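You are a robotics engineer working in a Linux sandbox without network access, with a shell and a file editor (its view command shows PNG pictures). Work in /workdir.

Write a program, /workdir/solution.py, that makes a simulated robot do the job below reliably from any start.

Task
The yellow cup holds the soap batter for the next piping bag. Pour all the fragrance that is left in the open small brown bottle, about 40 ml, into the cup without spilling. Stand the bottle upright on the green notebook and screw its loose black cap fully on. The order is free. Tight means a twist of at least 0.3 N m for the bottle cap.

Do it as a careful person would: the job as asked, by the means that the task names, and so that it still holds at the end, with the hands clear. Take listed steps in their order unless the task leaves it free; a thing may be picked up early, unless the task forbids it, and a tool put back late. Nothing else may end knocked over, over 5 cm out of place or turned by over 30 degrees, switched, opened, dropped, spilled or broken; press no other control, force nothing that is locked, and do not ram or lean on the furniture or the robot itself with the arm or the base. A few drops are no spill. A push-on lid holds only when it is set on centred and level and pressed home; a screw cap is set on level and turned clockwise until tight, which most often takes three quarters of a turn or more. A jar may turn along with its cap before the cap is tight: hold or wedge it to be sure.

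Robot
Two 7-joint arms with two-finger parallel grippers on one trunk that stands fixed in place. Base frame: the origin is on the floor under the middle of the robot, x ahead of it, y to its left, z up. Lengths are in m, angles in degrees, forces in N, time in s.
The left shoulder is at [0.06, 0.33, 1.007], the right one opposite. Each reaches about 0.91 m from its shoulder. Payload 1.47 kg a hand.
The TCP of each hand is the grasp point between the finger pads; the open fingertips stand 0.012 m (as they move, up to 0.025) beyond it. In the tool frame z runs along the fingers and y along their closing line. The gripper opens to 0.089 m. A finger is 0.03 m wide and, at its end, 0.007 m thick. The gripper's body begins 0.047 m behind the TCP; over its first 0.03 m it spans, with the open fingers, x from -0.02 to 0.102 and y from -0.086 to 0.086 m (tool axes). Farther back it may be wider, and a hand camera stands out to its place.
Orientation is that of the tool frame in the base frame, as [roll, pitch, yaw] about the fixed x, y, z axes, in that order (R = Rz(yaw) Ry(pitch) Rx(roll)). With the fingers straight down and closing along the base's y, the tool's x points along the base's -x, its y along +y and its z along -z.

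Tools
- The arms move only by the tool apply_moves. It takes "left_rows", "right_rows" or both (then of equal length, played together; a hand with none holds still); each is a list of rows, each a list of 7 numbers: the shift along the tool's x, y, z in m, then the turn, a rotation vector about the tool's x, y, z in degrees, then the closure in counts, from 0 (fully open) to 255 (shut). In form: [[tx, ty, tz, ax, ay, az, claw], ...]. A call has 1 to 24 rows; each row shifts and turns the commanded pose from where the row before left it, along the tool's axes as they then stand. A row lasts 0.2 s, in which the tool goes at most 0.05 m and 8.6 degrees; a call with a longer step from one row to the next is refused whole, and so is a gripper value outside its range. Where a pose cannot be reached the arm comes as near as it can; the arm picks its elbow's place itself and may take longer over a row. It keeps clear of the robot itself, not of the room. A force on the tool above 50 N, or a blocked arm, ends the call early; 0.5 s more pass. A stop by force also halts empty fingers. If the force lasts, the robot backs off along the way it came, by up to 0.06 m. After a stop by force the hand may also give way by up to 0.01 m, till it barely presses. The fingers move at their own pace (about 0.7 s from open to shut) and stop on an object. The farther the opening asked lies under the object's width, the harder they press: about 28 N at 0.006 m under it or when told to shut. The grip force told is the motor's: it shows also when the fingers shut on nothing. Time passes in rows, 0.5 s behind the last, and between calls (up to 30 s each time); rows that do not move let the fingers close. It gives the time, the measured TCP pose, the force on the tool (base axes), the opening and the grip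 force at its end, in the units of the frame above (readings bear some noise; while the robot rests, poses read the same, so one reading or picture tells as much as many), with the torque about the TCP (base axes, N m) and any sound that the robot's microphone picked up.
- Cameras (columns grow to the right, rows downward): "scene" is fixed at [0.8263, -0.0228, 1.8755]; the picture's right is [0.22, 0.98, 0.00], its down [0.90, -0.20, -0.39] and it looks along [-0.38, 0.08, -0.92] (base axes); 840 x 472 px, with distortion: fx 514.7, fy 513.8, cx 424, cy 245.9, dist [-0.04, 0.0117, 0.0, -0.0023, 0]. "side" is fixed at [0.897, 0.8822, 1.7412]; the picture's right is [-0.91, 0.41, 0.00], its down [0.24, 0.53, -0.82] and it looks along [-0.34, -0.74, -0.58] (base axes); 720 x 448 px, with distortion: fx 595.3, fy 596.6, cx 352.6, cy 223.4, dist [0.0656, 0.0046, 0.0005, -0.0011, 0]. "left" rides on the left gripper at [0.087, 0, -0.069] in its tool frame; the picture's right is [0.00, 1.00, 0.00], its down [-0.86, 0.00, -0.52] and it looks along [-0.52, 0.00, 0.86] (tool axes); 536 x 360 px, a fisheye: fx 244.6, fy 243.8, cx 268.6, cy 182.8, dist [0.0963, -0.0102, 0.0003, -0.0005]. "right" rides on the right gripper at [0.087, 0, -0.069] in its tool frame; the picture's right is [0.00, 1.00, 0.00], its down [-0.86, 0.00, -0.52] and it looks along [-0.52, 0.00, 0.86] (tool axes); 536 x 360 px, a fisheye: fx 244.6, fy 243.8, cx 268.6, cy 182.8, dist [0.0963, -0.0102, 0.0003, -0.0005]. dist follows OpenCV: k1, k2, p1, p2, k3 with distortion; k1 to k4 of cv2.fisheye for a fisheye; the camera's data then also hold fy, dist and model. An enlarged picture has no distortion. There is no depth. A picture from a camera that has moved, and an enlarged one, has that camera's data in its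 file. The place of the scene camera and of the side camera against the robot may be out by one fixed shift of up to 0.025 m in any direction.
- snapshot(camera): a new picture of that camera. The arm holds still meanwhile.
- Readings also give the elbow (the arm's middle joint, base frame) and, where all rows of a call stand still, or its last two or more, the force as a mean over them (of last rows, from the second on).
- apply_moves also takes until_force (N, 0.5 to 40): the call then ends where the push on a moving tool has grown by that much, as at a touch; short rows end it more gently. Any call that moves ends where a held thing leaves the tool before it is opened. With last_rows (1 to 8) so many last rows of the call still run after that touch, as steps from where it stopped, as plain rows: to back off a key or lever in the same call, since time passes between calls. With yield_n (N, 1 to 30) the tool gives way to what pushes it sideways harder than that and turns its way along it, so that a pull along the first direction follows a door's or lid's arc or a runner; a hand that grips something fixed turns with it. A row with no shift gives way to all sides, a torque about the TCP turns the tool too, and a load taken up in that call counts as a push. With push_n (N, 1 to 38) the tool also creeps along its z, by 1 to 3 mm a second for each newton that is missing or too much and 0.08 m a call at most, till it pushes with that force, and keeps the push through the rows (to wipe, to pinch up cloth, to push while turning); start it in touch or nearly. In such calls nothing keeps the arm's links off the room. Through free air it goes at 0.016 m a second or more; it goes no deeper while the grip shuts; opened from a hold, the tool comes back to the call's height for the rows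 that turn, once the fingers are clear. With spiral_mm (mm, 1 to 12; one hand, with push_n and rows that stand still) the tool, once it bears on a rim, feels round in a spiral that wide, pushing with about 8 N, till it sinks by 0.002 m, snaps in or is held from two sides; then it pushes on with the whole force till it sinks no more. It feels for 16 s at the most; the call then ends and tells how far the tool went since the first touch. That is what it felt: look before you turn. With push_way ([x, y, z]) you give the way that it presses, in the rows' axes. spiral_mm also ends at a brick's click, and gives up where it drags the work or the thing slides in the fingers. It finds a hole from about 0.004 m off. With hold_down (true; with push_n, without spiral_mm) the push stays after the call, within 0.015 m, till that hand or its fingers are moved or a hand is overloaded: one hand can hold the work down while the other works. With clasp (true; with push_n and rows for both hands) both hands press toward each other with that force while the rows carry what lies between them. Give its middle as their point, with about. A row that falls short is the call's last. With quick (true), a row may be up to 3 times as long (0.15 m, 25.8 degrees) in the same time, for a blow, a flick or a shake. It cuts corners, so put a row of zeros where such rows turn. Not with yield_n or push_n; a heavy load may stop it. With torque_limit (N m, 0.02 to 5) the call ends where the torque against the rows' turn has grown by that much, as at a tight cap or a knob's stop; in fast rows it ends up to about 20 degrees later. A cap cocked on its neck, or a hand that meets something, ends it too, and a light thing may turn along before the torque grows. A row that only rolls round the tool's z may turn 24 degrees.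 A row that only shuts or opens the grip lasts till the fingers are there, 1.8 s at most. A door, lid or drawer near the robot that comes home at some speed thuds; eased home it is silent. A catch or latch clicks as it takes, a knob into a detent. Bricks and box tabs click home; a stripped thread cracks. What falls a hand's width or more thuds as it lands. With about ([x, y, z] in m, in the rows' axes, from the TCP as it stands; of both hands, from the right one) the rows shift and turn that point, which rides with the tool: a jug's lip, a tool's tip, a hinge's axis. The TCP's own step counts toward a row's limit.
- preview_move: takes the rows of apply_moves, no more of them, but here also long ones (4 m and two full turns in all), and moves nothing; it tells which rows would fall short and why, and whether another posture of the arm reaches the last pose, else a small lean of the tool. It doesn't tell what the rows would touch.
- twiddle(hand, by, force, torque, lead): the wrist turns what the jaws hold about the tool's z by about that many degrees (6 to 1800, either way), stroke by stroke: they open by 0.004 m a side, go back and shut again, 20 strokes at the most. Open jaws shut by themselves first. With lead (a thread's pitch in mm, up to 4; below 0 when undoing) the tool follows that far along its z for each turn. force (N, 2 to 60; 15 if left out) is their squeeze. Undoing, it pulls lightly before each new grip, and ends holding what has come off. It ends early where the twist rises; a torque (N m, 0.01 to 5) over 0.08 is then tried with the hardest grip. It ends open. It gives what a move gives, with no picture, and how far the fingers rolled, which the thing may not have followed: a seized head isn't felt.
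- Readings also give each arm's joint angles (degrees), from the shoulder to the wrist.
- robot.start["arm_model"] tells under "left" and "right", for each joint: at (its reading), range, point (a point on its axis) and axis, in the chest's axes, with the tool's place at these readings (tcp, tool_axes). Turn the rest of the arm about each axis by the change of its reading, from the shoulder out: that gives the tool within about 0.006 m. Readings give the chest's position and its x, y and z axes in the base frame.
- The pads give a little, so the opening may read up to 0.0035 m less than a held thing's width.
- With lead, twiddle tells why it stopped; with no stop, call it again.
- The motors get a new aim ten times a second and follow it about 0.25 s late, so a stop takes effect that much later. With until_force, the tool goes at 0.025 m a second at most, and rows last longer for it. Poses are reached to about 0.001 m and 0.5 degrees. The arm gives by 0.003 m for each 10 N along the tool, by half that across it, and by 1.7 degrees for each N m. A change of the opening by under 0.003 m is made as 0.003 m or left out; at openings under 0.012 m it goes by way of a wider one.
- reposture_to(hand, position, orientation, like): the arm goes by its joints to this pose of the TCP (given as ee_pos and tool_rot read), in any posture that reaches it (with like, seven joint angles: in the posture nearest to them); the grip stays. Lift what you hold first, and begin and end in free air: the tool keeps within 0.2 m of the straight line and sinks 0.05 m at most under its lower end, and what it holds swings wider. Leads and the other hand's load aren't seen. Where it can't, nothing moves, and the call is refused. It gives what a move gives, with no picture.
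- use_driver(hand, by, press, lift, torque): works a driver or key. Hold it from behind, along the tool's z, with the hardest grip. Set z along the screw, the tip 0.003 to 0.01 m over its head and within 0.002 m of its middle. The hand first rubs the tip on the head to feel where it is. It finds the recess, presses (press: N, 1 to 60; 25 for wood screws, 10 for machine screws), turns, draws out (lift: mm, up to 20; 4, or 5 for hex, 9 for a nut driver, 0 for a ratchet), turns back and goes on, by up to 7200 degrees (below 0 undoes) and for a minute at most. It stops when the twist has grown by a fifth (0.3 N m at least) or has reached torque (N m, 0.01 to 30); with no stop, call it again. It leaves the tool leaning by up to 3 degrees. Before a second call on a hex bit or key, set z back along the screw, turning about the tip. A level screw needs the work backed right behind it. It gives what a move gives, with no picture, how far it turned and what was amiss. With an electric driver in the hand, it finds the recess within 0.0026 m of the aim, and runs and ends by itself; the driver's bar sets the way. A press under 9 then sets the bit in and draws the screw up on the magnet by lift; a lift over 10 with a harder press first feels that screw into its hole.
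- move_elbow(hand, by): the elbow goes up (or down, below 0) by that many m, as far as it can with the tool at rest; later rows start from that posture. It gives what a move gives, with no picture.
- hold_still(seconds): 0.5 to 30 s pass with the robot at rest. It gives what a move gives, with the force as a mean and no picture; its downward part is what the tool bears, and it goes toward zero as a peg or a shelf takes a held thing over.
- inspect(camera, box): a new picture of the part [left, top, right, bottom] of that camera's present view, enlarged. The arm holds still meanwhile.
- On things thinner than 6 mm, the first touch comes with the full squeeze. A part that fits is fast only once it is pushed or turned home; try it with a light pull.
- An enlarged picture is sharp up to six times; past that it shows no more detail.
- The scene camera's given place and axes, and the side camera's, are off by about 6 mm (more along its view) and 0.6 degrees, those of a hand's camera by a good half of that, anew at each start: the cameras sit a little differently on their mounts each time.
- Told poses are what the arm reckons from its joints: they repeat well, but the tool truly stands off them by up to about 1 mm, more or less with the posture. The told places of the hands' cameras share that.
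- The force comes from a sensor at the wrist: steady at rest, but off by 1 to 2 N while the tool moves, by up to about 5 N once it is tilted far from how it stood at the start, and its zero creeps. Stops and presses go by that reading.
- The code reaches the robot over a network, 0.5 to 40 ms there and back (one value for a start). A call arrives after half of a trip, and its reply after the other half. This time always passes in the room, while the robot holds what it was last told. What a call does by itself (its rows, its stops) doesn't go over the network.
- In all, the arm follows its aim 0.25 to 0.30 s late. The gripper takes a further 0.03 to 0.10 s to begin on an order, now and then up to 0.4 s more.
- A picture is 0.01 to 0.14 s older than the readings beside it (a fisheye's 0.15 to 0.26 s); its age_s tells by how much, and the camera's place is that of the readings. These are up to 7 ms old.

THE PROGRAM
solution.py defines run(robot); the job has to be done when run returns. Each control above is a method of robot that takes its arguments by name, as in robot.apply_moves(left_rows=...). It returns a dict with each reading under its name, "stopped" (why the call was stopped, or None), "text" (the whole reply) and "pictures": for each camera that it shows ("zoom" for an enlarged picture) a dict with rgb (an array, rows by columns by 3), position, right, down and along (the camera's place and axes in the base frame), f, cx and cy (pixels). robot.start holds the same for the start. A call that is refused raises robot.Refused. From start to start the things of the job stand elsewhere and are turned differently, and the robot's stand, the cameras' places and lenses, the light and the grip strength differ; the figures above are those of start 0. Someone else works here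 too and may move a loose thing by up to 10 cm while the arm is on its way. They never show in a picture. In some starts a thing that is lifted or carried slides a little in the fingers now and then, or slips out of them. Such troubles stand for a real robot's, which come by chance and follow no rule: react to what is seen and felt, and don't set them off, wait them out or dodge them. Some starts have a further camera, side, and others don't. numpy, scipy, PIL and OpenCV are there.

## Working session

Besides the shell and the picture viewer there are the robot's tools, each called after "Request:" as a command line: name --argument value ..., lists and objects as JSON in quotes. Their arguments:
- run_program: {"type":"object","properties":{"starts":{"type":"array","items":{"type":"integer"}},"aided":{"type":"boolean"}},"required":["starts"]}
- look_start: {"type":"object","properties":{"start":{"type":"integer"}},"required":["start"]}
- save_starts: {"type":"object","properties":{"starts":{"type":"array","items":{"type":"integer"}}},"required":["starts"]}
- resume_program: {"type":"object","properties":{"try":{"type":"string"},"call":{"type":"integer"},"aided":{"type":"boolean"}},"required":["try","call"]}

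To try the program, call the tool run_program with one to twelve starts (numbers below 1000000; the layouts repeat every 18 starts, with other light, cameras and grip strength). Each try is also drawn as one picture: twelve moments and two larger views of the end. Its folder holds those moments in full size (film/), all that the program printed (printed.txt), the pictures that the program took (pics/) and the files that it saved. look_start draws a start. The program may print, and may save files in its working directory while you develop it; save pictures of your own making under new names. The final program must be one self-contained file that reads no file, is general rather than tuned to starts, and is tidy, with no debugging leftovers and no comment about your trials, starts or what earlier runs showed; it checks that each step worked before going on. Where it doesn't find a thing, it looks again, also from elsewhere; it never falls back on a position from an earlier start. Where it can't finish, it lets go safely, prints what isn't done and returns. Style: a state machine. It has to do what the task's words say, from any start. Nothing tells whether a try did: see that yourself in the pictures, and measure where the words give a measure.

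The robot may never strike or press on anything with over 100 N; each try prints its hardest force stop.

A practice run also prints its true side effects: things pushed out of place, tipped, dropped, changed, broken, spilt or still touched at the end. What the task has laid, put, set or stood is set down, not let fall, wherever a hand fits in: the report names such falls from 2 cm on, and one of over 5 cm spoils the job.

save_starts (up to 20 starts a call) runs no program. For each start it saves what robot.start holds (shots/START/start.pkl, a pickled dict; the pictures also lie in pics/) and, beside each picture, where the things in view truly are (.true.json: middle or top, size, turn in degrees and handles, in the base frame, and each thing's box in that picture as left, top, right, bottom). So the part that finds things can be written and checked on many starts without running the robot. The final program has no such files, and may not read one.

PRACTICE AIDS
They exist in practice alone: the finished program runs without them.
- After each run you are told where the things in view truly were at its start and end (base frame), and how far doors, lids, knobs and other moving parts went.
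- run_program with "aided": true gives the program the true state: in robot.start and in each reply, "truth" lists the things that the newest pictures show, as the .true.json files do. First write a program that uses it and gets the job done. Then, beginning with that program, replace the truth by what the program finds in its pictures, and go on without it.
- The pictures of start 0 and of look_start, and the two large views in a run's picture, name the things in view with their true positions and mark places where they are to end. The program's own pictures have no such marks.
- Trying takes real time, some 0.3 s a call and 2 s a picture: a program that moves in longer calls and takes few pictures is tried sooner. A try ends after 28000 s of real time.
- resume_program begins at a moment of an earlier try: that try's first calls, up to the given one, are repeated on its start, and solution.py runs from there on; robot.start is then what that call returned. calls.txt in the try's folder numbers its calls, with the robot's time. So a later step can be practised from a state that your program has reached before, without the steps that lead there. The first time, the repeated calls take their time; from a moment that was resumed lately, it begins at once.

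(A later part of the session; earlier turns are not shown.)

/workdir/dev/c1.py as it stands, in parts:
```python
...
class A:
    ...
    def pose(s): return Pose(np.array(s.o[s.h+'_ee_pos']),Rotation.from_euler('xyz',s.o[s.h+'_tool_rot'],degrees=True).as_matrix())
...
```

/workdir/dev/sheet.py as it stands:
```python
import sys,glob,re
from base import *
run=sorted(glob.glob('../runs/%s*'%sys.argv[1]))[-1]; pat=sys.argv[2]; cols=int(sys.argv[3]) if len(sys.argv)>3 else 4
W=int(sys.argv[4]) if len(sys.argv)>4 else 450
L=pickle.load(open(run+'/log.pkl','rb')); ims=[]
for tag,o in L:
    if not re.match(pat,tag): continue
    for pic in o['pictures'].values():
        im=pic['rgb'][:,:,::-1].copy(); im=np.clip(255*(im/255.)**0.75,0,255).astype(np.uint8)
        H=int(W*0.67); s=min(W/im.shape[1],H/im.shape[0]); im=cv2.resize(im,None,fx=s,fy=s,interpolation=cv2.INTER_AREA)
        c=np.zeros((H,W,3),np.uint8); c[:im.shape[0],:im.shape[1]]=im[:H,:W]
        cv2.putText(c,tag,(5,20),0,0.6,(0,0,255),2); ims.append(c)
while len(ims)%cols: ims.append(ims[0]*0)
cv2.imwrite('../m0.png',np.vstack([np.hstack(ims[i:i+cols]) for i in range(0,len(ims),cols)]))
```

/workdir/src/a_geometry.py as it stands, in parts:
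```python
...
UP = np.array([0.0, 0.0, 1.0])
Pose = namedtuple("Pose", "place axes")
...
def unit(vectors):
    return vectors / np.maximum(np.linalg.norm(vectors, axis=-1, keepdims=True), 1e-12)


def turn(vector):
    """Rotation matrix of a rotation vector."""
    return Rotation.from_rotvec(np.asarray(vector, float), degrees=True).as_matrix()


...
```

Request:
run_program --starts '[3,15]' --aided true

```text
start 3: the program ran to its end; ended at 72 s after 64 calls; force stops 0; side effects: none; picture: runs/015_start3/film.png
truly, at the start (base frame, m): fragrance bottle middle [0.763, 0.052, 0.956], turned 107.0 degrees; plastic cup middle [0.666, 0.301, 0.959], turned 48.0 degrees; notebook middle [0.534, -0.226, 0.906], turned -51.0 degrees; bottle cap middle [0.55, 0.05, 0.908], turned -90.0 degrees
truly, at the end (base frame, m): fragrance bottle middle [0.763, 0.052, 0.956], turned 107.0 degrees; plastic cup middle [0.666, 0.301, 0.959], turned 48.0 degrees; notebook middle [0.534, -0.226, 0.906], turned -51.0 degrees; bottle cap middle [0.55, 0.05, 0.908], turned -90.0 degrees; blue piping bag middle [0.813, 0.267, 0.914]; leaf nozzle middle [0.869, 0.417, 0.91], turned 67.0 degrees; teaspoon middle [0.63, -0.47, 0.907], turned -15.0 degrees; silicone spatula middle [0.588, -0.58, 0.904], turned -6.0 degrees; soap raspberry middle [0.918, 0.463, 0.984], turned -51.0 degrees; soap raspberry middle [0.956, 0.417, 0.984], turned -51.0 degrees; star nozzle middle [0.819, -0.11, 0.909], turned -163.0 degrees; soap raspberry middle [0.986, 0.381, 0.984], turned -51.0 degrees; soap raspberry middle [0.949, 0.453, 0.985], turned -51.0 degrees; yellow clip bar middle [0.967, 0.048, 0.905], turned to 52.0 degrees (shut 0.0, open 60.0); soap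 raspberry middle [1.004, 0.361, 0.983], turned -51.0 degrees; soap raspberry middle [1.017, 0.333, 0.983], turned -51.0 degrees
truly, parts that move: yellow clip bar turns from 0 (shut) to 60 (open) degrees: 52 at the start, 52 to 52 on the way, 52 at the end; tare key slides from 0 (shut) to 2 (open) mm: -0 at the start, -0 to -0 on the way, -0 at the end; yellow clip hook turns from 0 (shut) to 20 (open) degrees: -0 at the start, -0 to -0 on the way, -0 at the end
  88  31] 
  still 24.2 [ 0.   0.3 -0.3] [-0.1  0.  -0.3] [ 52  33 -24  62  13  88  31] 
R 25.2 [0.  0.2 1.1] [-0.1  0.1 -0.3] [ 56  28 -24  78  11  77  32] 
  still 26.2 [0.  0.1 0.4] [-0.1  0.  -0.3] [ 56  28 -24  77  11  77  32] 
R 29.6 [0.3 0.6 0.1] [ 0.2 -0.  -0.1] [ 60  36 -38  61  21  89 117] 
  still 30.6 [-0.2  0.8 -0.4] [ 0.2 -0.  -0.2] [ 60  36 -38  62  21  89 117] 
R 31.8 [-0.3  0.7  0.1] [ 0.1 -0.  -0.3] [ 65  36 -39  77  23  74 115] 
  still 32.9 [-0.2  0.2 -0.7] [ 0.2 -0.  -0.2] [ 65  36 -39  77  23  74 115] 
 34.7 [ 0.4 -0.2 -0.5] [ 0.2 -0.   0. ] [ 51  40 -32  41  20 102  90] 
park 38.7 [ 0.6  0.2 -1.2] [ 0.3 -0.  -0.2] [ 56 -48 -40 112 -29 106  18] 
like [ 31.3566  16.9723  14.8027  97.3825 -83.7432  62.1122 107.0137]
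jump 41.7 [-0.6  1.4 -0.1] [-0.06  0.1   0.24] [ 29  17  17  98 -84  63 107] 
  still 42.7 [-0.7  1.5 -0.1] [-0.06  0.1   0.24] [ 29  17  17  98 -84  63 107] 
L 45.1 [0.5 0.7 0. ] [0.04 0.1  0.24] [ 30  23  16 102 -91  62 119] 
  still 46.2 [0.4 0.7 0.1] [-0.06  0.1   0.24] [ 30  23  16 102 -91  62 119] 
L 47.6 [ 0.5 -0.4  0.6] [ 0.11 -0.1   0.08] [  35   30   11  103 -100   65  130] 
  still 48.7 [ 0.5 -0.2  0.8] [ 0.11 -0.1   0.1 ] [  35   30   11  103 -100   65  130] 
L 50.3 [ 0.7 -0.1 -0.2] [ 0.11 -0.1   0.1 ] [ 34  42  10  83 -93  70 122] 
  still 51.3 [ 0.6 -0.  -0. ] [ 0.01 -0.1   0.1 ] [ 34  42  10  83 -93  70 122] 
L 53.0 [0.3 0.  0.1] [0.11 0.1  0.1 ] [  23   23    6  106 -126   36  138] 
  still 54.0 [0.7 0.1 0.4] [0.11 0.1  0.05] [  23   23    6  106 -126   37  138] 
L 55.4 [ 0.3  0.  -0. ] [ 0.1  -0.1  -0.03] [  25   36    6   92 -114   44  130] 
  still 56.5 [ 0.1  0.3 -0.1] [ 0.   -0.1   0.03] [  25   36    6   92 -114   44  130] 
L 58.5 [ 0.6  0.5 -0.4] [-0.29  0.2   0.05] [ 19  35  11  88 -90  35 105] 
  still 59.5 [ 0.6  0.4 -0.4] [-0.29  0.2   0.05] [ 19  35  11  88 -90  35 105] 
L 61.2 [-0.   0.8  0. ] [-0.31 -0.1  -0.08] [  29   23    9  110 -112   51  133] 
  still 62.2 [ 0.2  0.7 -0.1] [-0.31 -0.1  -0.08] [  29   23    9  110 -111   51  133] 
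L 65.8 [ 0.3  0.5 -0.9] [-0.13  0.   -0.21] [ 28   7   8 132 -91  70 137] 
  still 66.9 [ 0.3  0.4 -0.8] [-0.13  0.   -0.21] [ 28   7   8 132 -91  70 137] 
L 68.1 [ 1.  -1.1  0.1] [-0.24 -0.3  -0.32] [ 30  26   7 105 -77  86 132] 
  still 69.2 [ 0.4 -0.4 -0.7] [-0.33 -0.2  -0.24] [ 30  26   7 105 -77  86 132] 
L 70.8 [ 0.5 -0.1 -0.5] [-0.02  0.   -0.1 ] [ 28  17   8 101 -72  87 119] 
  still 71.8 [ 0.4 -0.6 -0.4] [-0.03  0.1  -0.17] [ 28  17   8 101 -72  87 119]

start 15: the program ran to its end; ended at 69 s after 64 calls; force stops 0; side effects: none; picture: runs/015_start15/film.png
truly, at the start (base frame, m): fragrance bottle middle [0.692, 0.066, 0.956], turned 153.0 degrees; plastic cup middle [0.675, 0.233, 0.959], turned -115.0 degrees; notebook middle [0.562, -0.248, 0.906], turned -45.0 degrees; bottle cap middle [0.55, 0.05, 0.908], turned -90.0 degrees
truly, at the end (base frame, m): fragrance bottle middle [0.692, 0.066, 0.956], turned 153.0 degrees; plastic cup middle [0.675, 0.233, 0.959], turned -115.0 degrees; notebook middle [0.562, -0.248, 0.906], turned -45.0 degrees; bottle cap middle [0.55, 0.05, 0.908], turned -90.0 degrees; blue piping bag middle [0.813, 0.267, 0.914]; star nozzle middle [0.819, -0.11, 0.909], turned -163.0 degrees; teaspoon middle [0.63, -0.47, 0.907], turned -15.0 degrees; yellow clip bar middle [0.967, 0.048, 0.905], turned to 52.0 degrees (shut 0.0, open 60.0); silicone spatula middle [0.587, -0.58, 0.904], turned -6.0 degrees; leaf nozzle middle [0.869, 0.417, 0.91], turned 67.0 degrees; bag clip middle [0.987, 0.031, 0.906], turned 25.0 degrees; yellow clip hook middle [1.011, 0.047, 0.905], turned to -0.0 degrees (shut 0.0, open 20.0); soap raspberry middle [0.956, 0.416, 0.984], turned -51.0 degrees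; soap raspberry middle [0.986, 0.381, 0.984], turned -51.0 degrees; soap raspberry middle [0.918, 0.462, 0.984], turned -51.0 degrees; soap raspberry middle [1.017, 0.333, 0.983], turned -51.0 degrees
truly, parts that move: yellow clip bar turns from 0 (shut) to 60 (open) degrees: 52 at the start, 52 to 52 on the way, 52 at the end; tare key slides from 0 (shut) to 2 (open) mm: -0 at the start, -0 to -0 on the way, -0 at the end; yellow clip hook turns from 0 (shut) to 20 (open) degrees: -0 at the start, -0 to -0 on the way, -0 at the end
 89  28] 
  still 24.4 [ 0.3 -0.5 -0.6] [-0.1 -0.1  0.1] [ 59  36 -35  61  20  89  28] 
R 25.5 [ 0.  -0.3 -0.1] [-0.1 -0.1  0.1] [ 66  31 -38  77  19  78  28] 
  still 26.5 [ 0.2 -0.1 -0.2] [-0.1 -0.1  0.1] [ 66  31 -38  77  19  78  28] 
R 29.8 [ 0.7 -0.4 -1. ] [ 0.2 -0.  -0.2] [ 66  40 -51  61  30  91 113] 
  still 30.8 [-0.2 -0.2 -0.8] [ 0.2 -0.  -0.1] [ 67  40 -51  61  30  91 113] 
R 32.0 [-0.4 -0.1 -0.9] [ 0.1 -0.  -0.1] [ 71  40 -50  77  30  76 111] 
  still 33.0 [-0.3 -0.2 -0.6] [ 0.2 -0.  -0.1] [ 71  40 -50  77  30  76 111] 
 34.8 [ 0.1  0.1 -1.6] [ 0.1 -0.1 -0.2] [ 55  43 -42  40  28 104  88] 
park 38.7 [ 0.4  0.  -1.7] [-0.   0.2  0.2] [ 66 -54 -41 111 -34 111  25] 
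like [ 32.8905   5.6777  16.9924 111.1849 -81.2288  64.4276 110.7491]
jump 41.5 [-0.1  1.   0.4] [-0.09 -0.2   0.03] [ 30   6  20 111 -81  64 110] 
  still 42.5 [-0.   1.6  0.5] [-0.09 -0.2   0.03] [ 30   5  20 111 -81  64 110] 
L 44.9 [ 0.6 -0.1  0.6] [ 0.  -0.2  0. ] [ 31  12  19 116 -88  65 123] 
  still 45.9 [0.6 0.1 0.5] [-0.09 -0.2   0.03] [ 31  12  19 116 -88  65 123] 
L 47.3 [ 0.7 -0.4  0.4] [ 0.19  0.1  -0.05] [ 33  21  18 117 -98  70 135] 
  still 48.3 [ 0.4 -0.4  0.4] [ 0.1  -0.   -0.03] [ 33  21  18 117 -98  70 135] 
L 49.7 [ 0.3 -0.3  0.2] [ 0.11 -0.1   0.05] [ 35  32  13 101 -93  74 129] 
  still 50.7 [ 0.4 -0.2 -0.1] [-0.09  0.    0.08] [ 35  32  13 101 -93  74 129] 
L 52.2 [0.4 0.  0.3] [ 0.09 -0.2  -0.05] [  24   12    9  122 -126   41  142] 
  still 53.2 [0.7 0.3 0.5] [ 0.18 -0.2  -0.13] [  24   12    9  122 -126   41  142] 
L 54.6 [ 0.5 -0.2 -0.1] [-0.32  0.1  -0.18] [  25   25    9  110 -117   49  137] 
  still 55.6 [0.3 0.  0.2] [-0.42  0.1  -0.15] [  25   25    9  110 -117   49  137] 
L 57.6 [ 0.4 -0.3 -0.1] [-0.34  0.1  -0.15] [ 20  22  11 106 -95  36 114] 
  still 58.6 [ 0.4 -0.2 -0.1] [-0.34  0.1  -0.15] [ 20  22  11 106 -95  36 114] 
L 60.2 [-0.   0.4  0.1] [-0.34  0.1  -0.28] [  29   12   13  124 -110   55  137] 
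  still 61.2 [ 0.3  0.2 -0.4] [-0.33  0.1  -0.21] [  29   12   13  124 -110   55  137] 
L 63.0 [ 0.6  0.4 -0.3] [-0.29  0.    0.08] [ 30  15  13 122 -87  77 134] 
  still 64.0 [ 0.6  0.1 -0.6] [-0.28  0.1   0.13] [ 30  15  13 121 -87  77 134] 
L 65.1 [ 0.1  0.  -0.1] [-0.19 -0.2   0.08] [ 33  35  11  92 -76  94 129] 
  still 66.1 [ 0.   0.1 -0.5] [-0.29 -0.1   0.1 ] [ 33  35  11  92 -76  94 129] 
L 67.7 [-0.2  0.   0.1] [-0.21 -0.2  -0.03] [ 32  27  12  88 -71  94 117] 
  still 68.7 [-0.1  0.1 -0.8] [-0.11 -0.2  -0.03] [ 32  27  12  88 -72  94 117]
```

```bash
cd /workdir/dev; python sheet.py 015_start3 '.*' 5 400 2>&1 | tail -1; python - <<'E'
import pickle,cv2,numpy as np
L=pickle.load(open('../runs/015_start3/log.pkl','rb'))
ims=[]
for tag,h,rd,o in L:
    for k,pic in o['pictures'].items():
        if k=='zoom': print(pic['rgb'].shape,pic['f'],[x for x in pic]); cv2.imwrite('../m1.png',pic['rgb'][:,:,::-1]); continue
        ims.append(cv2.resize(pic['rgb'][:,:,::-1],(402,270),interpolation=cv2.INTER_AREA))
while len(ims)%5: ims.append(ims[0]*0)
cv2.imwrite('../m0.png',np.vstack([np.hstack(ims[i:i+5]) for i in range(0,len(ims),5)]))
E
```

```text
ValueError: too many values to unpack (expected 2)
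(536, 536, 3) 482.9 ['position', 'right', 'down', 'along', 'f', 'cx', 'cy', 'age_s', 'rgb']
```

View /workdir/m0.png

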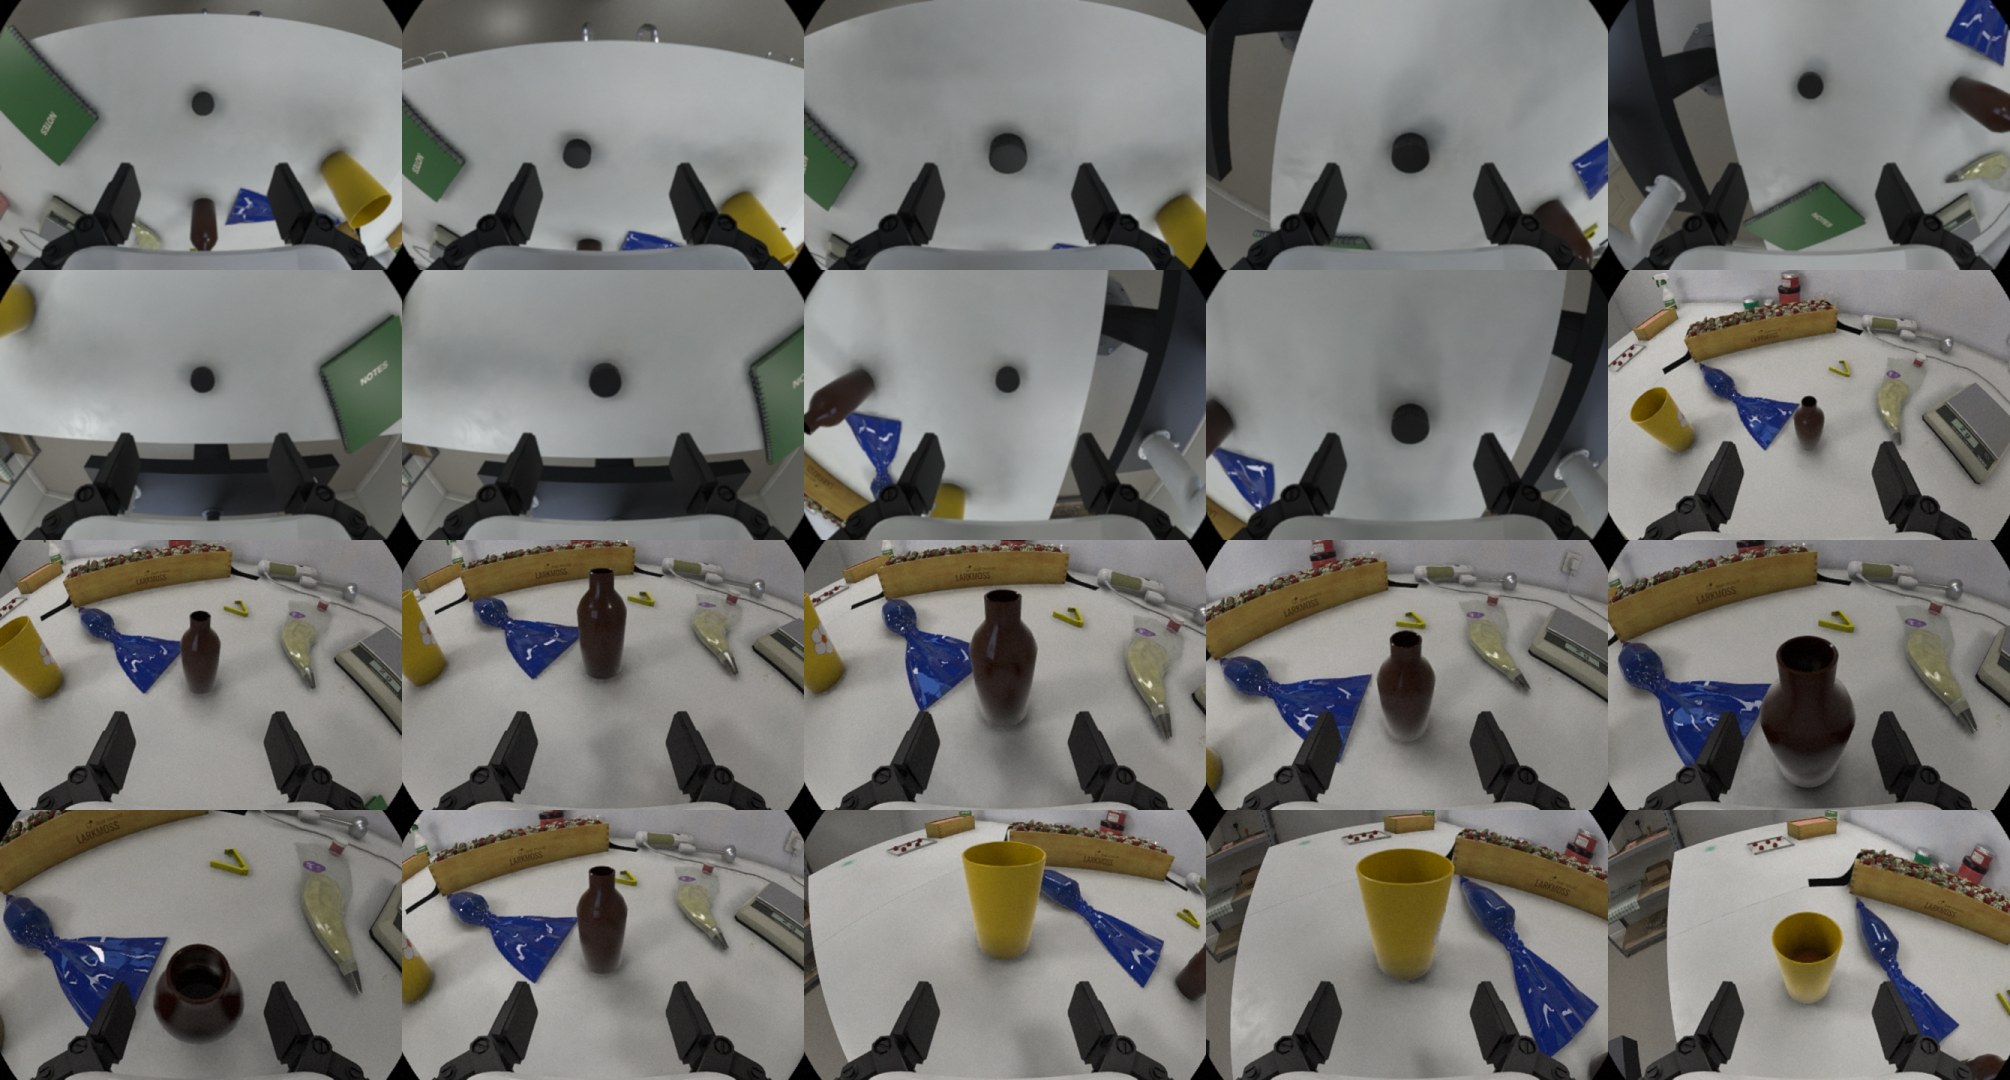

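View /workdir/m1.png

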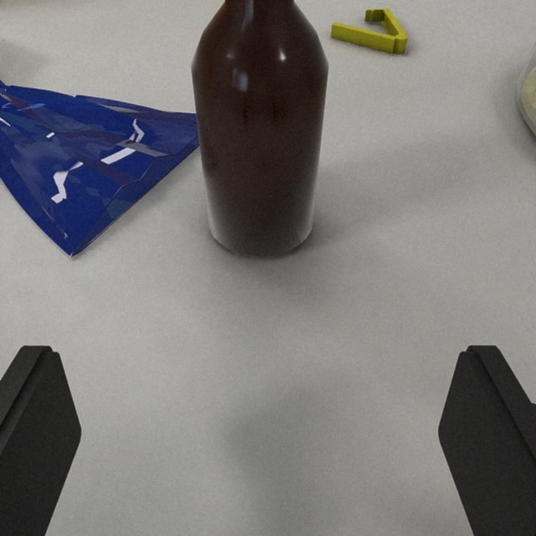

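```bash
cd /workdir/src; cat > b_vision.py <<'E'
# ------------------------------------------------------------------------------------------------ vision

def fingertip(width):
    """How far the fingertips stand beyond the TCP at this opening."""
    return np.sqrt(0.055 ** 2 - (width / 2 - 0.009) ** 2) - 0.030


class View:
    """A picture with its camera; shift is the known error of the camera's told place."""

    def __init__(self, picture, shift):
        self.rgb = np.asarray(picture["rgb"], np.float32)
        self.eye = np.asarray(picture["position"], float) + shift
        self.axes = unit(np.array([picture["right"], picture["down"], picture["along"]], float))
        self.focal = np.array([picture["f"], picture.get("fy", picture["f"])])
        self.middle = np.array([picture["cx"], picture["cy"]])
        self.fisheye = picture.get("model") == "fisheye"
        self.dist = np.zeros(5) if picture.get("dist") is None else np.asarray(picture["dist"], float)
        self.hidden = np.zeros(self.rgb.shape[:2], np.uint8)
        if self.fisheye:
            rows, columns = np.indices(self.hidden.shape)
            self.hidden[np.hypot(columns - self.middle[0], rows - self.middle[1]) > 1.18 * self.focal[0]] = 1
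        # Colours as shares of the counter's white, which takes out brightness and colour cast.
        some = self.rgb[::4, ::4].reshape(-1, 3)
        grey = some.mean(axis=1)
        low, high = np.percentile(grey, [72, 92])
        white = np.median(some[(grey >= low) & (grey <= high)], axis=0)
        self.colour = cv2.GaussianBlur(self.rgb, (0, 0), 0.8) / np.maximum(white, 1)

    def project(self, points):
        local = (points - self.eye) @ self.axes.T
        if self.fisheye:
            angle = np.arctan2(np.linalg.norm(local[..., :2], axis=-1, keepdims=True), local[..., 2:])
            flat = unit(local[..., :2]) * angle * np.polyval([*self.dist[3::-1], 1], angle ** 2)
        else:
            k1, k2, p1, p2, k3 = self.dist
            flat = np.clip(local[..., :2] / np.maximum(local[..., 2:], 1e-6), -1.5, 1.5)
            square = (flat ** 2).sum(axis=-1, keepdims=True)
            flat = (flat * np.polyval([k3, k2, k1, 1], square) + square * [p2, p1]
                    + 2 * flat * (flat @ [p2, p1])[..., None])
        return self.middle + self.focal * flat

    def onto_level(self, pixels, height):
        """Where the rays through these pixels meet a level plane."""
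        undistort = cv2.fisheye.undistortPoints if self.fisheye else cv2.undistortPoints
        flat = undistort(((pixels - self.middle) / self.focal).reshape(-1, 1, 2), np.eye(3), self.dist)
        rays = np.c_[flat.reshape(-1, 2), np.ones(len(flat))] @ self.axes
        return self.eye + rays * (height - self.eye[2]) / np.minimum(rays[:, 2:], -1e-3)

    def sample(self, image, pixels, outside=0.0):
        grid = pixels.astype(np.float32)
        return cv2.remap(image, grid[..., 0], grid[..., 1], cv2.INTER_LINEAR, borderValue=(outside,) * 4)

    def shows(self, pixels):
        return self.sample(self.hidden, pixels[None], outside=1)[0] == 0

    def hide_gripper(self, pose, width):
        """Mark what a gripper's fingers and palm cover in this picture."""
        tip, inner = fingertip(width), width / 2 - 0.0012
        boxes = [((-0.0175, 0.0175), (inner, inner + 0.014), (tip - 0.045, tip + 0.002)),
                 ((-0.021, 0.021), (inner + 0.004, inner + 0.036), (-0.06, tip - 0.038)),
                 ((-0.021, 0.021), (0.03, inner + 0.05), (-0.08, tip - 0.055)),
                 ((-0.03, 0.026), (0.0, 0.056), (-0.075, -0.045))]
        for box in boxes:
            corners = np.array(np.meshgrid(*[np.linspace(*span, 4) for span in box])).reshape(3, -1).T
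            for side in (1, -1):
                pixels = self.project(pose.place + corners * [1, side, 1] @ pose.axes.T)
                cv2.fillConvexPoly(self.hidden, cv2.convexHull(np.round(pixels).astype(np.int32)), 1)

    def edges(self, image, points, normals, reach):
        """Search along the normals of an outline for steps from low (inside) to high.

        Returns the steps' offsets in pixels, their weights (0 where there is none) and pixels per m.
        """
        pixels = self.project(points)
        way = (self.project(points + 1e-4 * normals) - pixels) / 1e-4
        offsets = np.arange(-np.ceil(reach) - 1.5, np.ceil(reach) + 2, 0.5)
        line = pixels[:, None] + unit(way)[:, None] * offsets[:, None]
        values = self.sample(image, line)
        rise = (values[:, 4:] - values[:, :-4]) / (np.abs(values[:, :-4]) + 0.25)
        rise[self.sample(self.hidden, line[:, 2:-2], outside=1) > 0] = 0
        offsets, rows = offsets[2:-2], np.arange(len(points))
        near = np.argmax(rise[:, 1:-1] * np.exp(-0.3 * (offsets[1:-1] / reach) ** 2), axis=1) + 1
        slope = values[:, 4:] - values[:, :-4]
        for _ in range(2):
            near = np.clip(near + (slope[rows, near + 1] > slope[rows, near]), 1, len(offsets) - 2)
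        before, peak, after = (slope[rows, near + i] for i in (-1, 0, 1))
        found = offsets[near] + 0.25 * (after - before) / np.maximum(2 * peak - before - after, 1e-6)
        weights = np.clip((rise[rows, near] - 0.06) / 0.12, 0, 1) * (peak >= np.maximum(before, after))
        return np.where(weights > 0, found, 0), weights, np.linalg.norm(way, axis=1)


def settle(equations, offsets, weights, prior, tolerance):
    """Robust least squares: the change that explains the offsets (pixels), each row of prior a (row, aim)."""
    change, trust = np.zeros(equations.shape[1]), weights
    for _ in range(4):
        rows = np.vstack([equations * trust[:, None], prior[0]])
        change = np.linalg.lstsq(rows, np.r_[offsets * trust, prior[1]], rcond=None)[0]
        trust = weights / (1 + ((offsets - equations @ change) / tolerance) ** 2)
    return change


class Round:
    """A round thing, given by its profile: (radius, height) from the foot's rim to the top's."""

    def __init__(self, profile):
        self.profile = np.array(profile, float)
        self.radius, self.height = self.profile.max(axis=0)
        corners = np.vstack([[0, 0], self.profile, [0, self.height]])
        along = unit(np.diff(corners, axis=0))
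        self.faces = np.c_[along[:, 1], -along[:, 0]]

    def outline(self, foot, axis, eye):
        """Points of the silhouette seen from eye, with their outward normals."""
        level = (eye - foot) @ axis
        toward = eye - foot - level * axis
        distance = max(np.linalg.norm(toward), 1e-6)
        frame = np.array([unit(toward), np.cross(axis, unit(toward)), axis])
        angles = np.radians(np.arange(2.5, 360, 5))
        found = []
        for (radius, height), below, above in zip(self.profile, self.faces, self.faces[1:]):
            if above[1] > below[1]:
                ray = np.c_[radius - distance * np.cos(angles), np.full(len(angles), height - level)]
                first, second = ray @ below, ray @ above
                normal = unit(np.outer(np.abs(second), below) + np.outer(np.abs(first), above))
                found.append(np.c_[angles, np.tile([radius, height], (len(angles), 1)), normal][first * second < 0])
        for start, end, face in zip(self.profile, self.profile[1:], self.faces[1:]):
            count = int(np.ceil(np.linalg.norm(end - start) / 0.002))
            spots = start + np.outer((np.arange(count) + 0.5) / count, end - start)
            cosine = (spots[:, 0] + face[1] / face[0] * (spots[:, 1] - level)) / distance
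            for side in (1, -1):
                angle = side * np.arccos(np.clip(cosine, -1, 1))
                found.append(np.c_[angle, spots, np.tile(face, (count, 1))][np.abs(cosine) < 1])
        angle, radius, height, outward, upward = np.vstack(found).T
        points = np.c_[radius * np.cos(angle), radius * np.sin(angle), height]
        normals = np.c_[outward * np.cos(angle), outward * np.sin(angle), upward]
        rays = unit(points - [distance, 0, level])
        probes = (points + 0.0006 * normals)[:, None] + rays[:, None] * np.linspace(-0.12, 0.12, 49)[:, None]
        bound = np.interp(probes[..., 2], self.profile[:, 1], self.profile[:, 0], left=-1, right=-1)
        free = (np.hypot(probes[..., 0], probes[..., 1]) > bound).all(axis=1)
        return foot + points[free] @ frame, normals[free] @ frame


E
cat > ../dev/cal.py <<'E'
import sys,pickle,glob
exec(open('../src/a_geometry.py').read()); exec(open('../src/b_vision.py').read())
np.set_printoptions(precision=4, suppress=True, linewidth=160)
def rpose(o,h): return Pose(np.array(o[h+'_ee_pos']),Rotation.from_euler('xyz',o[h+'_tool_rot'],degrees=True).as_matrix())
def draw(v,pts,k=3,box=None,col=(0,0,255),im=None):
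    if im is None:
        im=np.clip(255*(v.rgb[:,:,::-1]/255.)**0.6,0,255).astype(np.uint8); im[v.hidden>0]=im[v.hidden>0]*0.8+[40,0,0]
        im=cv2.resize(im,None,fx=k,fy=k,interpolation=cv2.INTER_CUBIC)
    for u in v.project(pts): cv2.circle(im,tuple(np.int32((u+0.5)*k)),1,col,-1)
    return im
BP=[(0.024,0),(0.024,0.075),(0.021,0.084),(0.012,0.096),(0.012,0.112)]
CP=[(0.0145,0),(0.0145,0.016)]
UPf=[(0.028,0),(0.0385,0.118)]
if __name__=='__main__':
    L=pickle.load(open('../runs/015_start15/log.pkl','rb')); ims=[]
    for i in (2,11,13,15,19):
        tag,h,rd,o=L[i]; T={t['name']:np.array([*t['centre'][:2],0.9]) for t in o['truth']}
        v=View(list(o['pictures'].values())[0],0); v.hide_gripper(rpose(rd,h),rd[h+'_gripper_width']); im=None
        for n,p in (('fragrance bottle',BP),('bottle cap',CP),('plastic cup',UPf)):
            if n in T: im=draw(v,Round(p).outline(T[n],UP,v.eye)[0],2,im=im)
        ims.append(im)
    cv2.imwrite('../m0.png',np.vstack([np.hstack(ims[:2]),np.hstack(ims[3:5])]))
E
cd ../dev; python cal.py
```

```text
(no output)
```

View /workdir/m0.png

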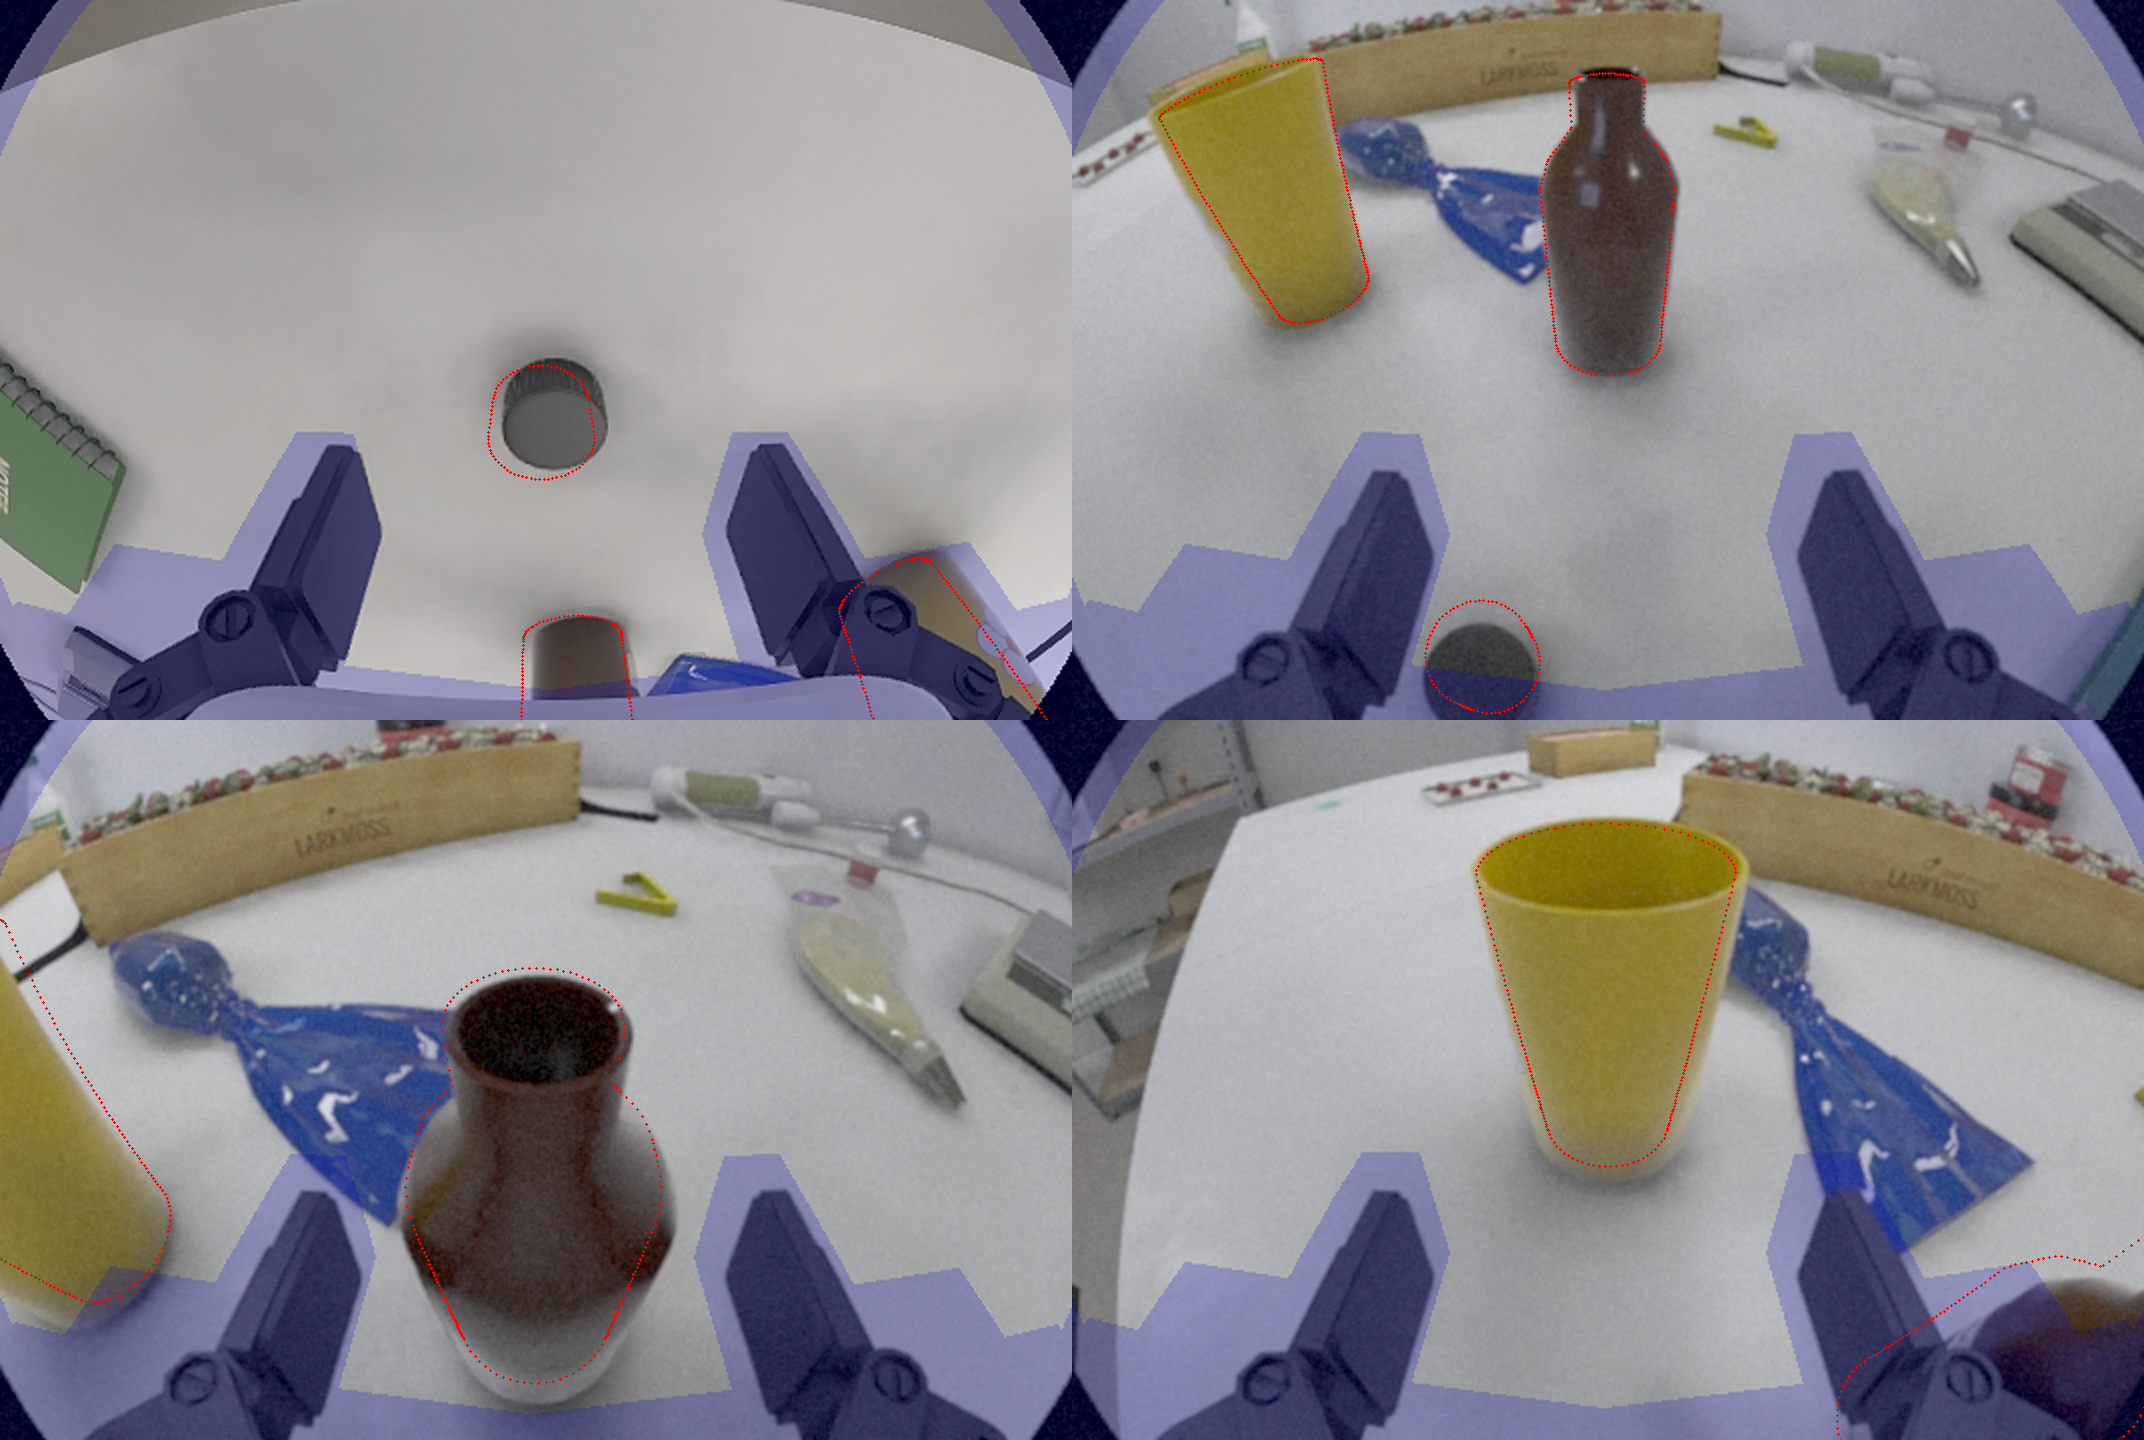

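```bash
cd /workdir/dev; cat > cal2.py <<'E'
from cal import *
import copy
SEG=np.array([[[0.012,0,-0.001],[-0.012,0,-0.001],[0,-1,1]],
 [[-0.015,0,-0.004],[-0.015,0,-0.034],[-1,-1,0]],
 [[0.015,0.002,0],[0.015,0.006,0],[1,0,1]],
 [[0.015,0.007,-0.002],[0.015,0.007,-0.012],[1,1,0]],
 [[0.015,0.008,-0.018],[0.015,0.008,-0.033],[1,1,0]]],float)
MOVE=np.array([[0,0,1],[1,0,0],[0,0,1],[0,1,0],[0,1,0]],float)
def finger(v,pose,w):
    P=[];N=[];I=[]
    for sg in (1,-1):
        for j,(a,b,hint) in enumerate(SEG):
            t=np.linspace(0,1,10)[:,None]; p=(a+(b-a)*t+[0,w/2,fingertip(w)])*[1,sg,1]
            p=pose.place+p@pose.axes.T; n=unit(np.cross(pose.axes@((b-a)*[1,sg,1]),p-v.eye)); n*=np.sign(n@(pose.axes@(hint*[1,sg,1])))[:,None]
            P.append(p);N.append(n);I+= [(j,sg)]*10
    return np.vstack(P),np.vstack(N),np.array(I)
prof={'fragrance bottle':np.array([(0.024,0),(0.024,0.05),(0.024,0.073),(0.0225,0.079),(0.021,0.083),(0.018,0.087),(0.0145,0.092),(0.0115,0.096),(0.0115,0.112)]),'bottle cap':np.array([(0.0145,0),(0.0145,0.016)]),'plastic cup':np.array([(0.031,0),(0.035,0.06),(0.0385,0.118)])}
obs=[]
for r in ('015_start3','015_start15'):
    for tag,h,rd,o in pickle.load(open(f'../runs/{r}/log.pkl','rb')):
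        if h in o['pictures']: obs.append((r,h,tag,rd,o))
cam={(r,h):np.zeros(6) for r,h,*_ in obs}; pos={}
for r,h,tag,rd,o in obs:
    for t in o['truth']:
        if t['name'] in prof: pos[r,h,t['name']]=np.array([*t['centre'][:2],0.9])
pos0=copy.deepcopy(pos)
idx={};n=0
for k in cam: idx[k]=n;n+=6
for k in pos: idx[k]=n;n+=3
for k in prof: idx[k]=n;n+=len(prof[k])+1
idx['seg']=n;n+=len(SEG)
def feat(v,name):
    c=v.colour
    return 0.7+c[...,2]-(c[...,0]+c[...,1])/2 if name=='plastic cup' else c.max(axis=2)
for it,reach in enumerate((14,10,6,4,3,3,2,2,2)):
    A=[];b=[];W=[];ims=[]
    for r,h,tag,rd,o in obs:
        pose=rpose(rd,h); c=cam[r,h]; v=View(o['pictures'][h],pose.axes@c[:3]); v.axes=v.axes@turn(pose.axes@np.degrees(c[3:])).T
        w=rd[h+'_gripper_width']
        P,N,I=finger(v,pose,w); v.hidden[:]=0
        def add(P,N,img):
            off,wt,sc=v.edges(img,P,N,reach); J=np.zeros((len(P),n)); k=idx[r,h]
            J[:,k:k+3]=-N@pose.axes; J[:,k+3:k+6]=-np.cross(P-v.eye,N)@pose.axes
            return J,off,wt,sc
        J,off,wt,sc=add(P,N,v.colour.max(axis=2))
        for i,(j,sg) in enumerate(I): J[i,idx['seg']+j]=N[i]@(pose.axes@(MOVE[j]*[1,sg,1]))
        A.append(J*sc[:,None]);b.append(off);W.append(wt*0.5); im=draw(v,P,2) if reach==2 else None
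        v.hide_gripper(pose,w)
        for name in prof:
            if (r,h,name) not in pos or (h=='right')!=(name=='bottle cap'): continue
            f=pos[r,h,name]; P,N=Round(prof[name]).outline(f,UP,v.eye)
            keep=v.shows(v.project(P))&((P[:,2]>0.93)|(name=='bottle cap'))
            P,N=P[keep],N[keep]
            if len(P)<5: continue
            J,off,wt,sc=add(P,N,feat(v,name)); k=idx[r,h,name]; J[:,k:k+3]=N
            hh=P[:,2]-f[2]; er=unit((P-f)*[1,1,0]); m=len(prof[name])
            for j in range(m): J[:,idx[name]+j]=np.interp(hh,prof[name][:,1],np.eye(m)[j])*(N*er).sum(1)
            J[:,idx[name]+m]=(hh>prof[name][-1,1]-1e-5)*N[:,2]
            A.append(J*sc[:,None]);b.append(off);W.append(wt)
            if im is not None: draw(v,P,2,im=im)
        ims.append(im)
    A=np.vstack(A);b=np.concatenate(b);W=np.concatenate(W)
    pw=np.full(n,1/0.002);pb=np.zeros(n)
    for k in cam: pw[idx[k]:idx[k]+3]=1/0.01; pw[idx[k]+3:idx[k]+6]=1/0.002; pb[idx[k]:idx[k]+6]=-cam[k]
    for k in pos: pw[idx[k]:idx[k]+3]=1/0.0003; pb[idx[k]:idx[k]+3]=pos0[k]-pos[k]
    if it<3:
        for k in prof: pw[idx[k]:idx[k]+len(prof[k])+1]=1e6
    d=settle(A,b,W,(np.diag(pw),pw*pb),max(0.7,reach/3))
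    for k in cam: cam[k]+=d[idx[k]:idx[k]+6]
    for k in pos: pos[k]+=d[idx[k]:idx[k]+3]
    for k in prof: m=len(prof[k]); prof[k][:,0]+=d[idx[k]:idx[k]+m]; prof[k][-1,1]+=d[idx[k]+m]
    for j in range(len(SEG)): SEG[j,:2]+=MOVE[j]*d[idx['seg']+j]
    print(reach,np.median(np.abs((b-A@d)[W>0])),(W>0).mean())
for k in cam: print(k,cam[k][:3]*1000,np.degrees(cam[k][3:]))
for k in pos: print(k,(pos[k]-pos0[k])*1000)
for k in prof: print(k,np.round(prof[k],4).tolist())
print(np.round(SEG[:,:2],4).tolist())
cv2.imwrite('../m0.png',np.vstack([np.hstack([ims[22],ims[31]]),np.hstack([ims[34],ims[38]])]))
E
python cal2.py
```

```text
14 0.7858181406801616 0.9508986846068882
10 0.5817552032777161 0.9771451483560545
6 0.5635085458544496 0.9730544942690529
4 0.40248474197011885 0.967323547154635
3 0.38265466673728277 0.9446971994742696
3 0.38284980138666935 0.9421095170741564
2 0.34673382388393115 0.8783811061768269
2 0.3408750192156131 0.8749621556161066
2 0.33908670093514304 0.8731200161501969
('015_start3', 'right') [-1.6789 -1.644  -5.008 ] [-0.012  -0.0275  0.0368]
('015_start3', 'left') [-0.516   0.9813  0.4379] [-0.2166 -0.3143 -0.2069]
('015_start15', 'right') [-2.9343 -4.1443 -0.4008] [ 0.0464  0.1676 -0.0593]
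('015_start15', 'left') [-3.5978 -1.9366  8.1958] [0.0203 0.1883 0.0914]
('015_start3', 'right', 'fragrance bottle') [0. 0. 0.]
('015_start3', 'right', 'plastic cup') [0. 0. 0.]
('015_start3', 'right', 'bottle cap') [0.6142 1.7615 0.1043]
('015_start3', 'left', 'fragrance bottle') [ 0.0889  0.7168 -0.075 ]
('015_start3', 'left', 'plastic cup') [ 0.3907  0.1897 -0.1301]
('015_start3', 'left', 'bottle cap') [0. 0. 0.]
('015_start15', 'right', 'fragrance bottle') [0. 0. 0.]
('015_start15', 'right', 'plastic cup') [0. 0. 0.]
('015_start15', 'right', 'bottle cap') [ 0.014  -0.5409  0.0036]
('015_start15', 'left', 'fragrance bottle') [-0.1655  1.1164  0.1117]
('015_start15', 'left', 'plastic cup') [-0.2462  0.6223  0.0999]
('015_start15', 'left', 'bottle cap') [0. 0. 0.]
fragrance bottle [[0.0221, 0.0], [0.0235, 0.05], [0.0238, 0.073], [0.0217, 0.079], [0.0198, 0.083], [0.0168, 0.087], [0.0127, 0.092], [0.0107, 0.096], [0.0107, 0.1106]]
bottle cap [[0.0143, 0.0], [0.0144, 0.0148]]
plastic cup [[0.033, 0.0], [0.0359, 0.06], [0.0386, 0.117]]
[[[0.012, 0.0, -0.0012], [-0.012, 0.0, -0.0012]], [[-0.0155, 0.0, -0.004], [-0.0155, 0.0, -0.034]], [[0.015, 0.002, -0.0023], [0.015, 0.006, -0.0023]], [[0.015, 0.0067, -0.002], [0.015, 0.0067, -0.012]], [[0.015, 0.0076, -0.018], [0.015, 0.0076, -0.033]]]
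```

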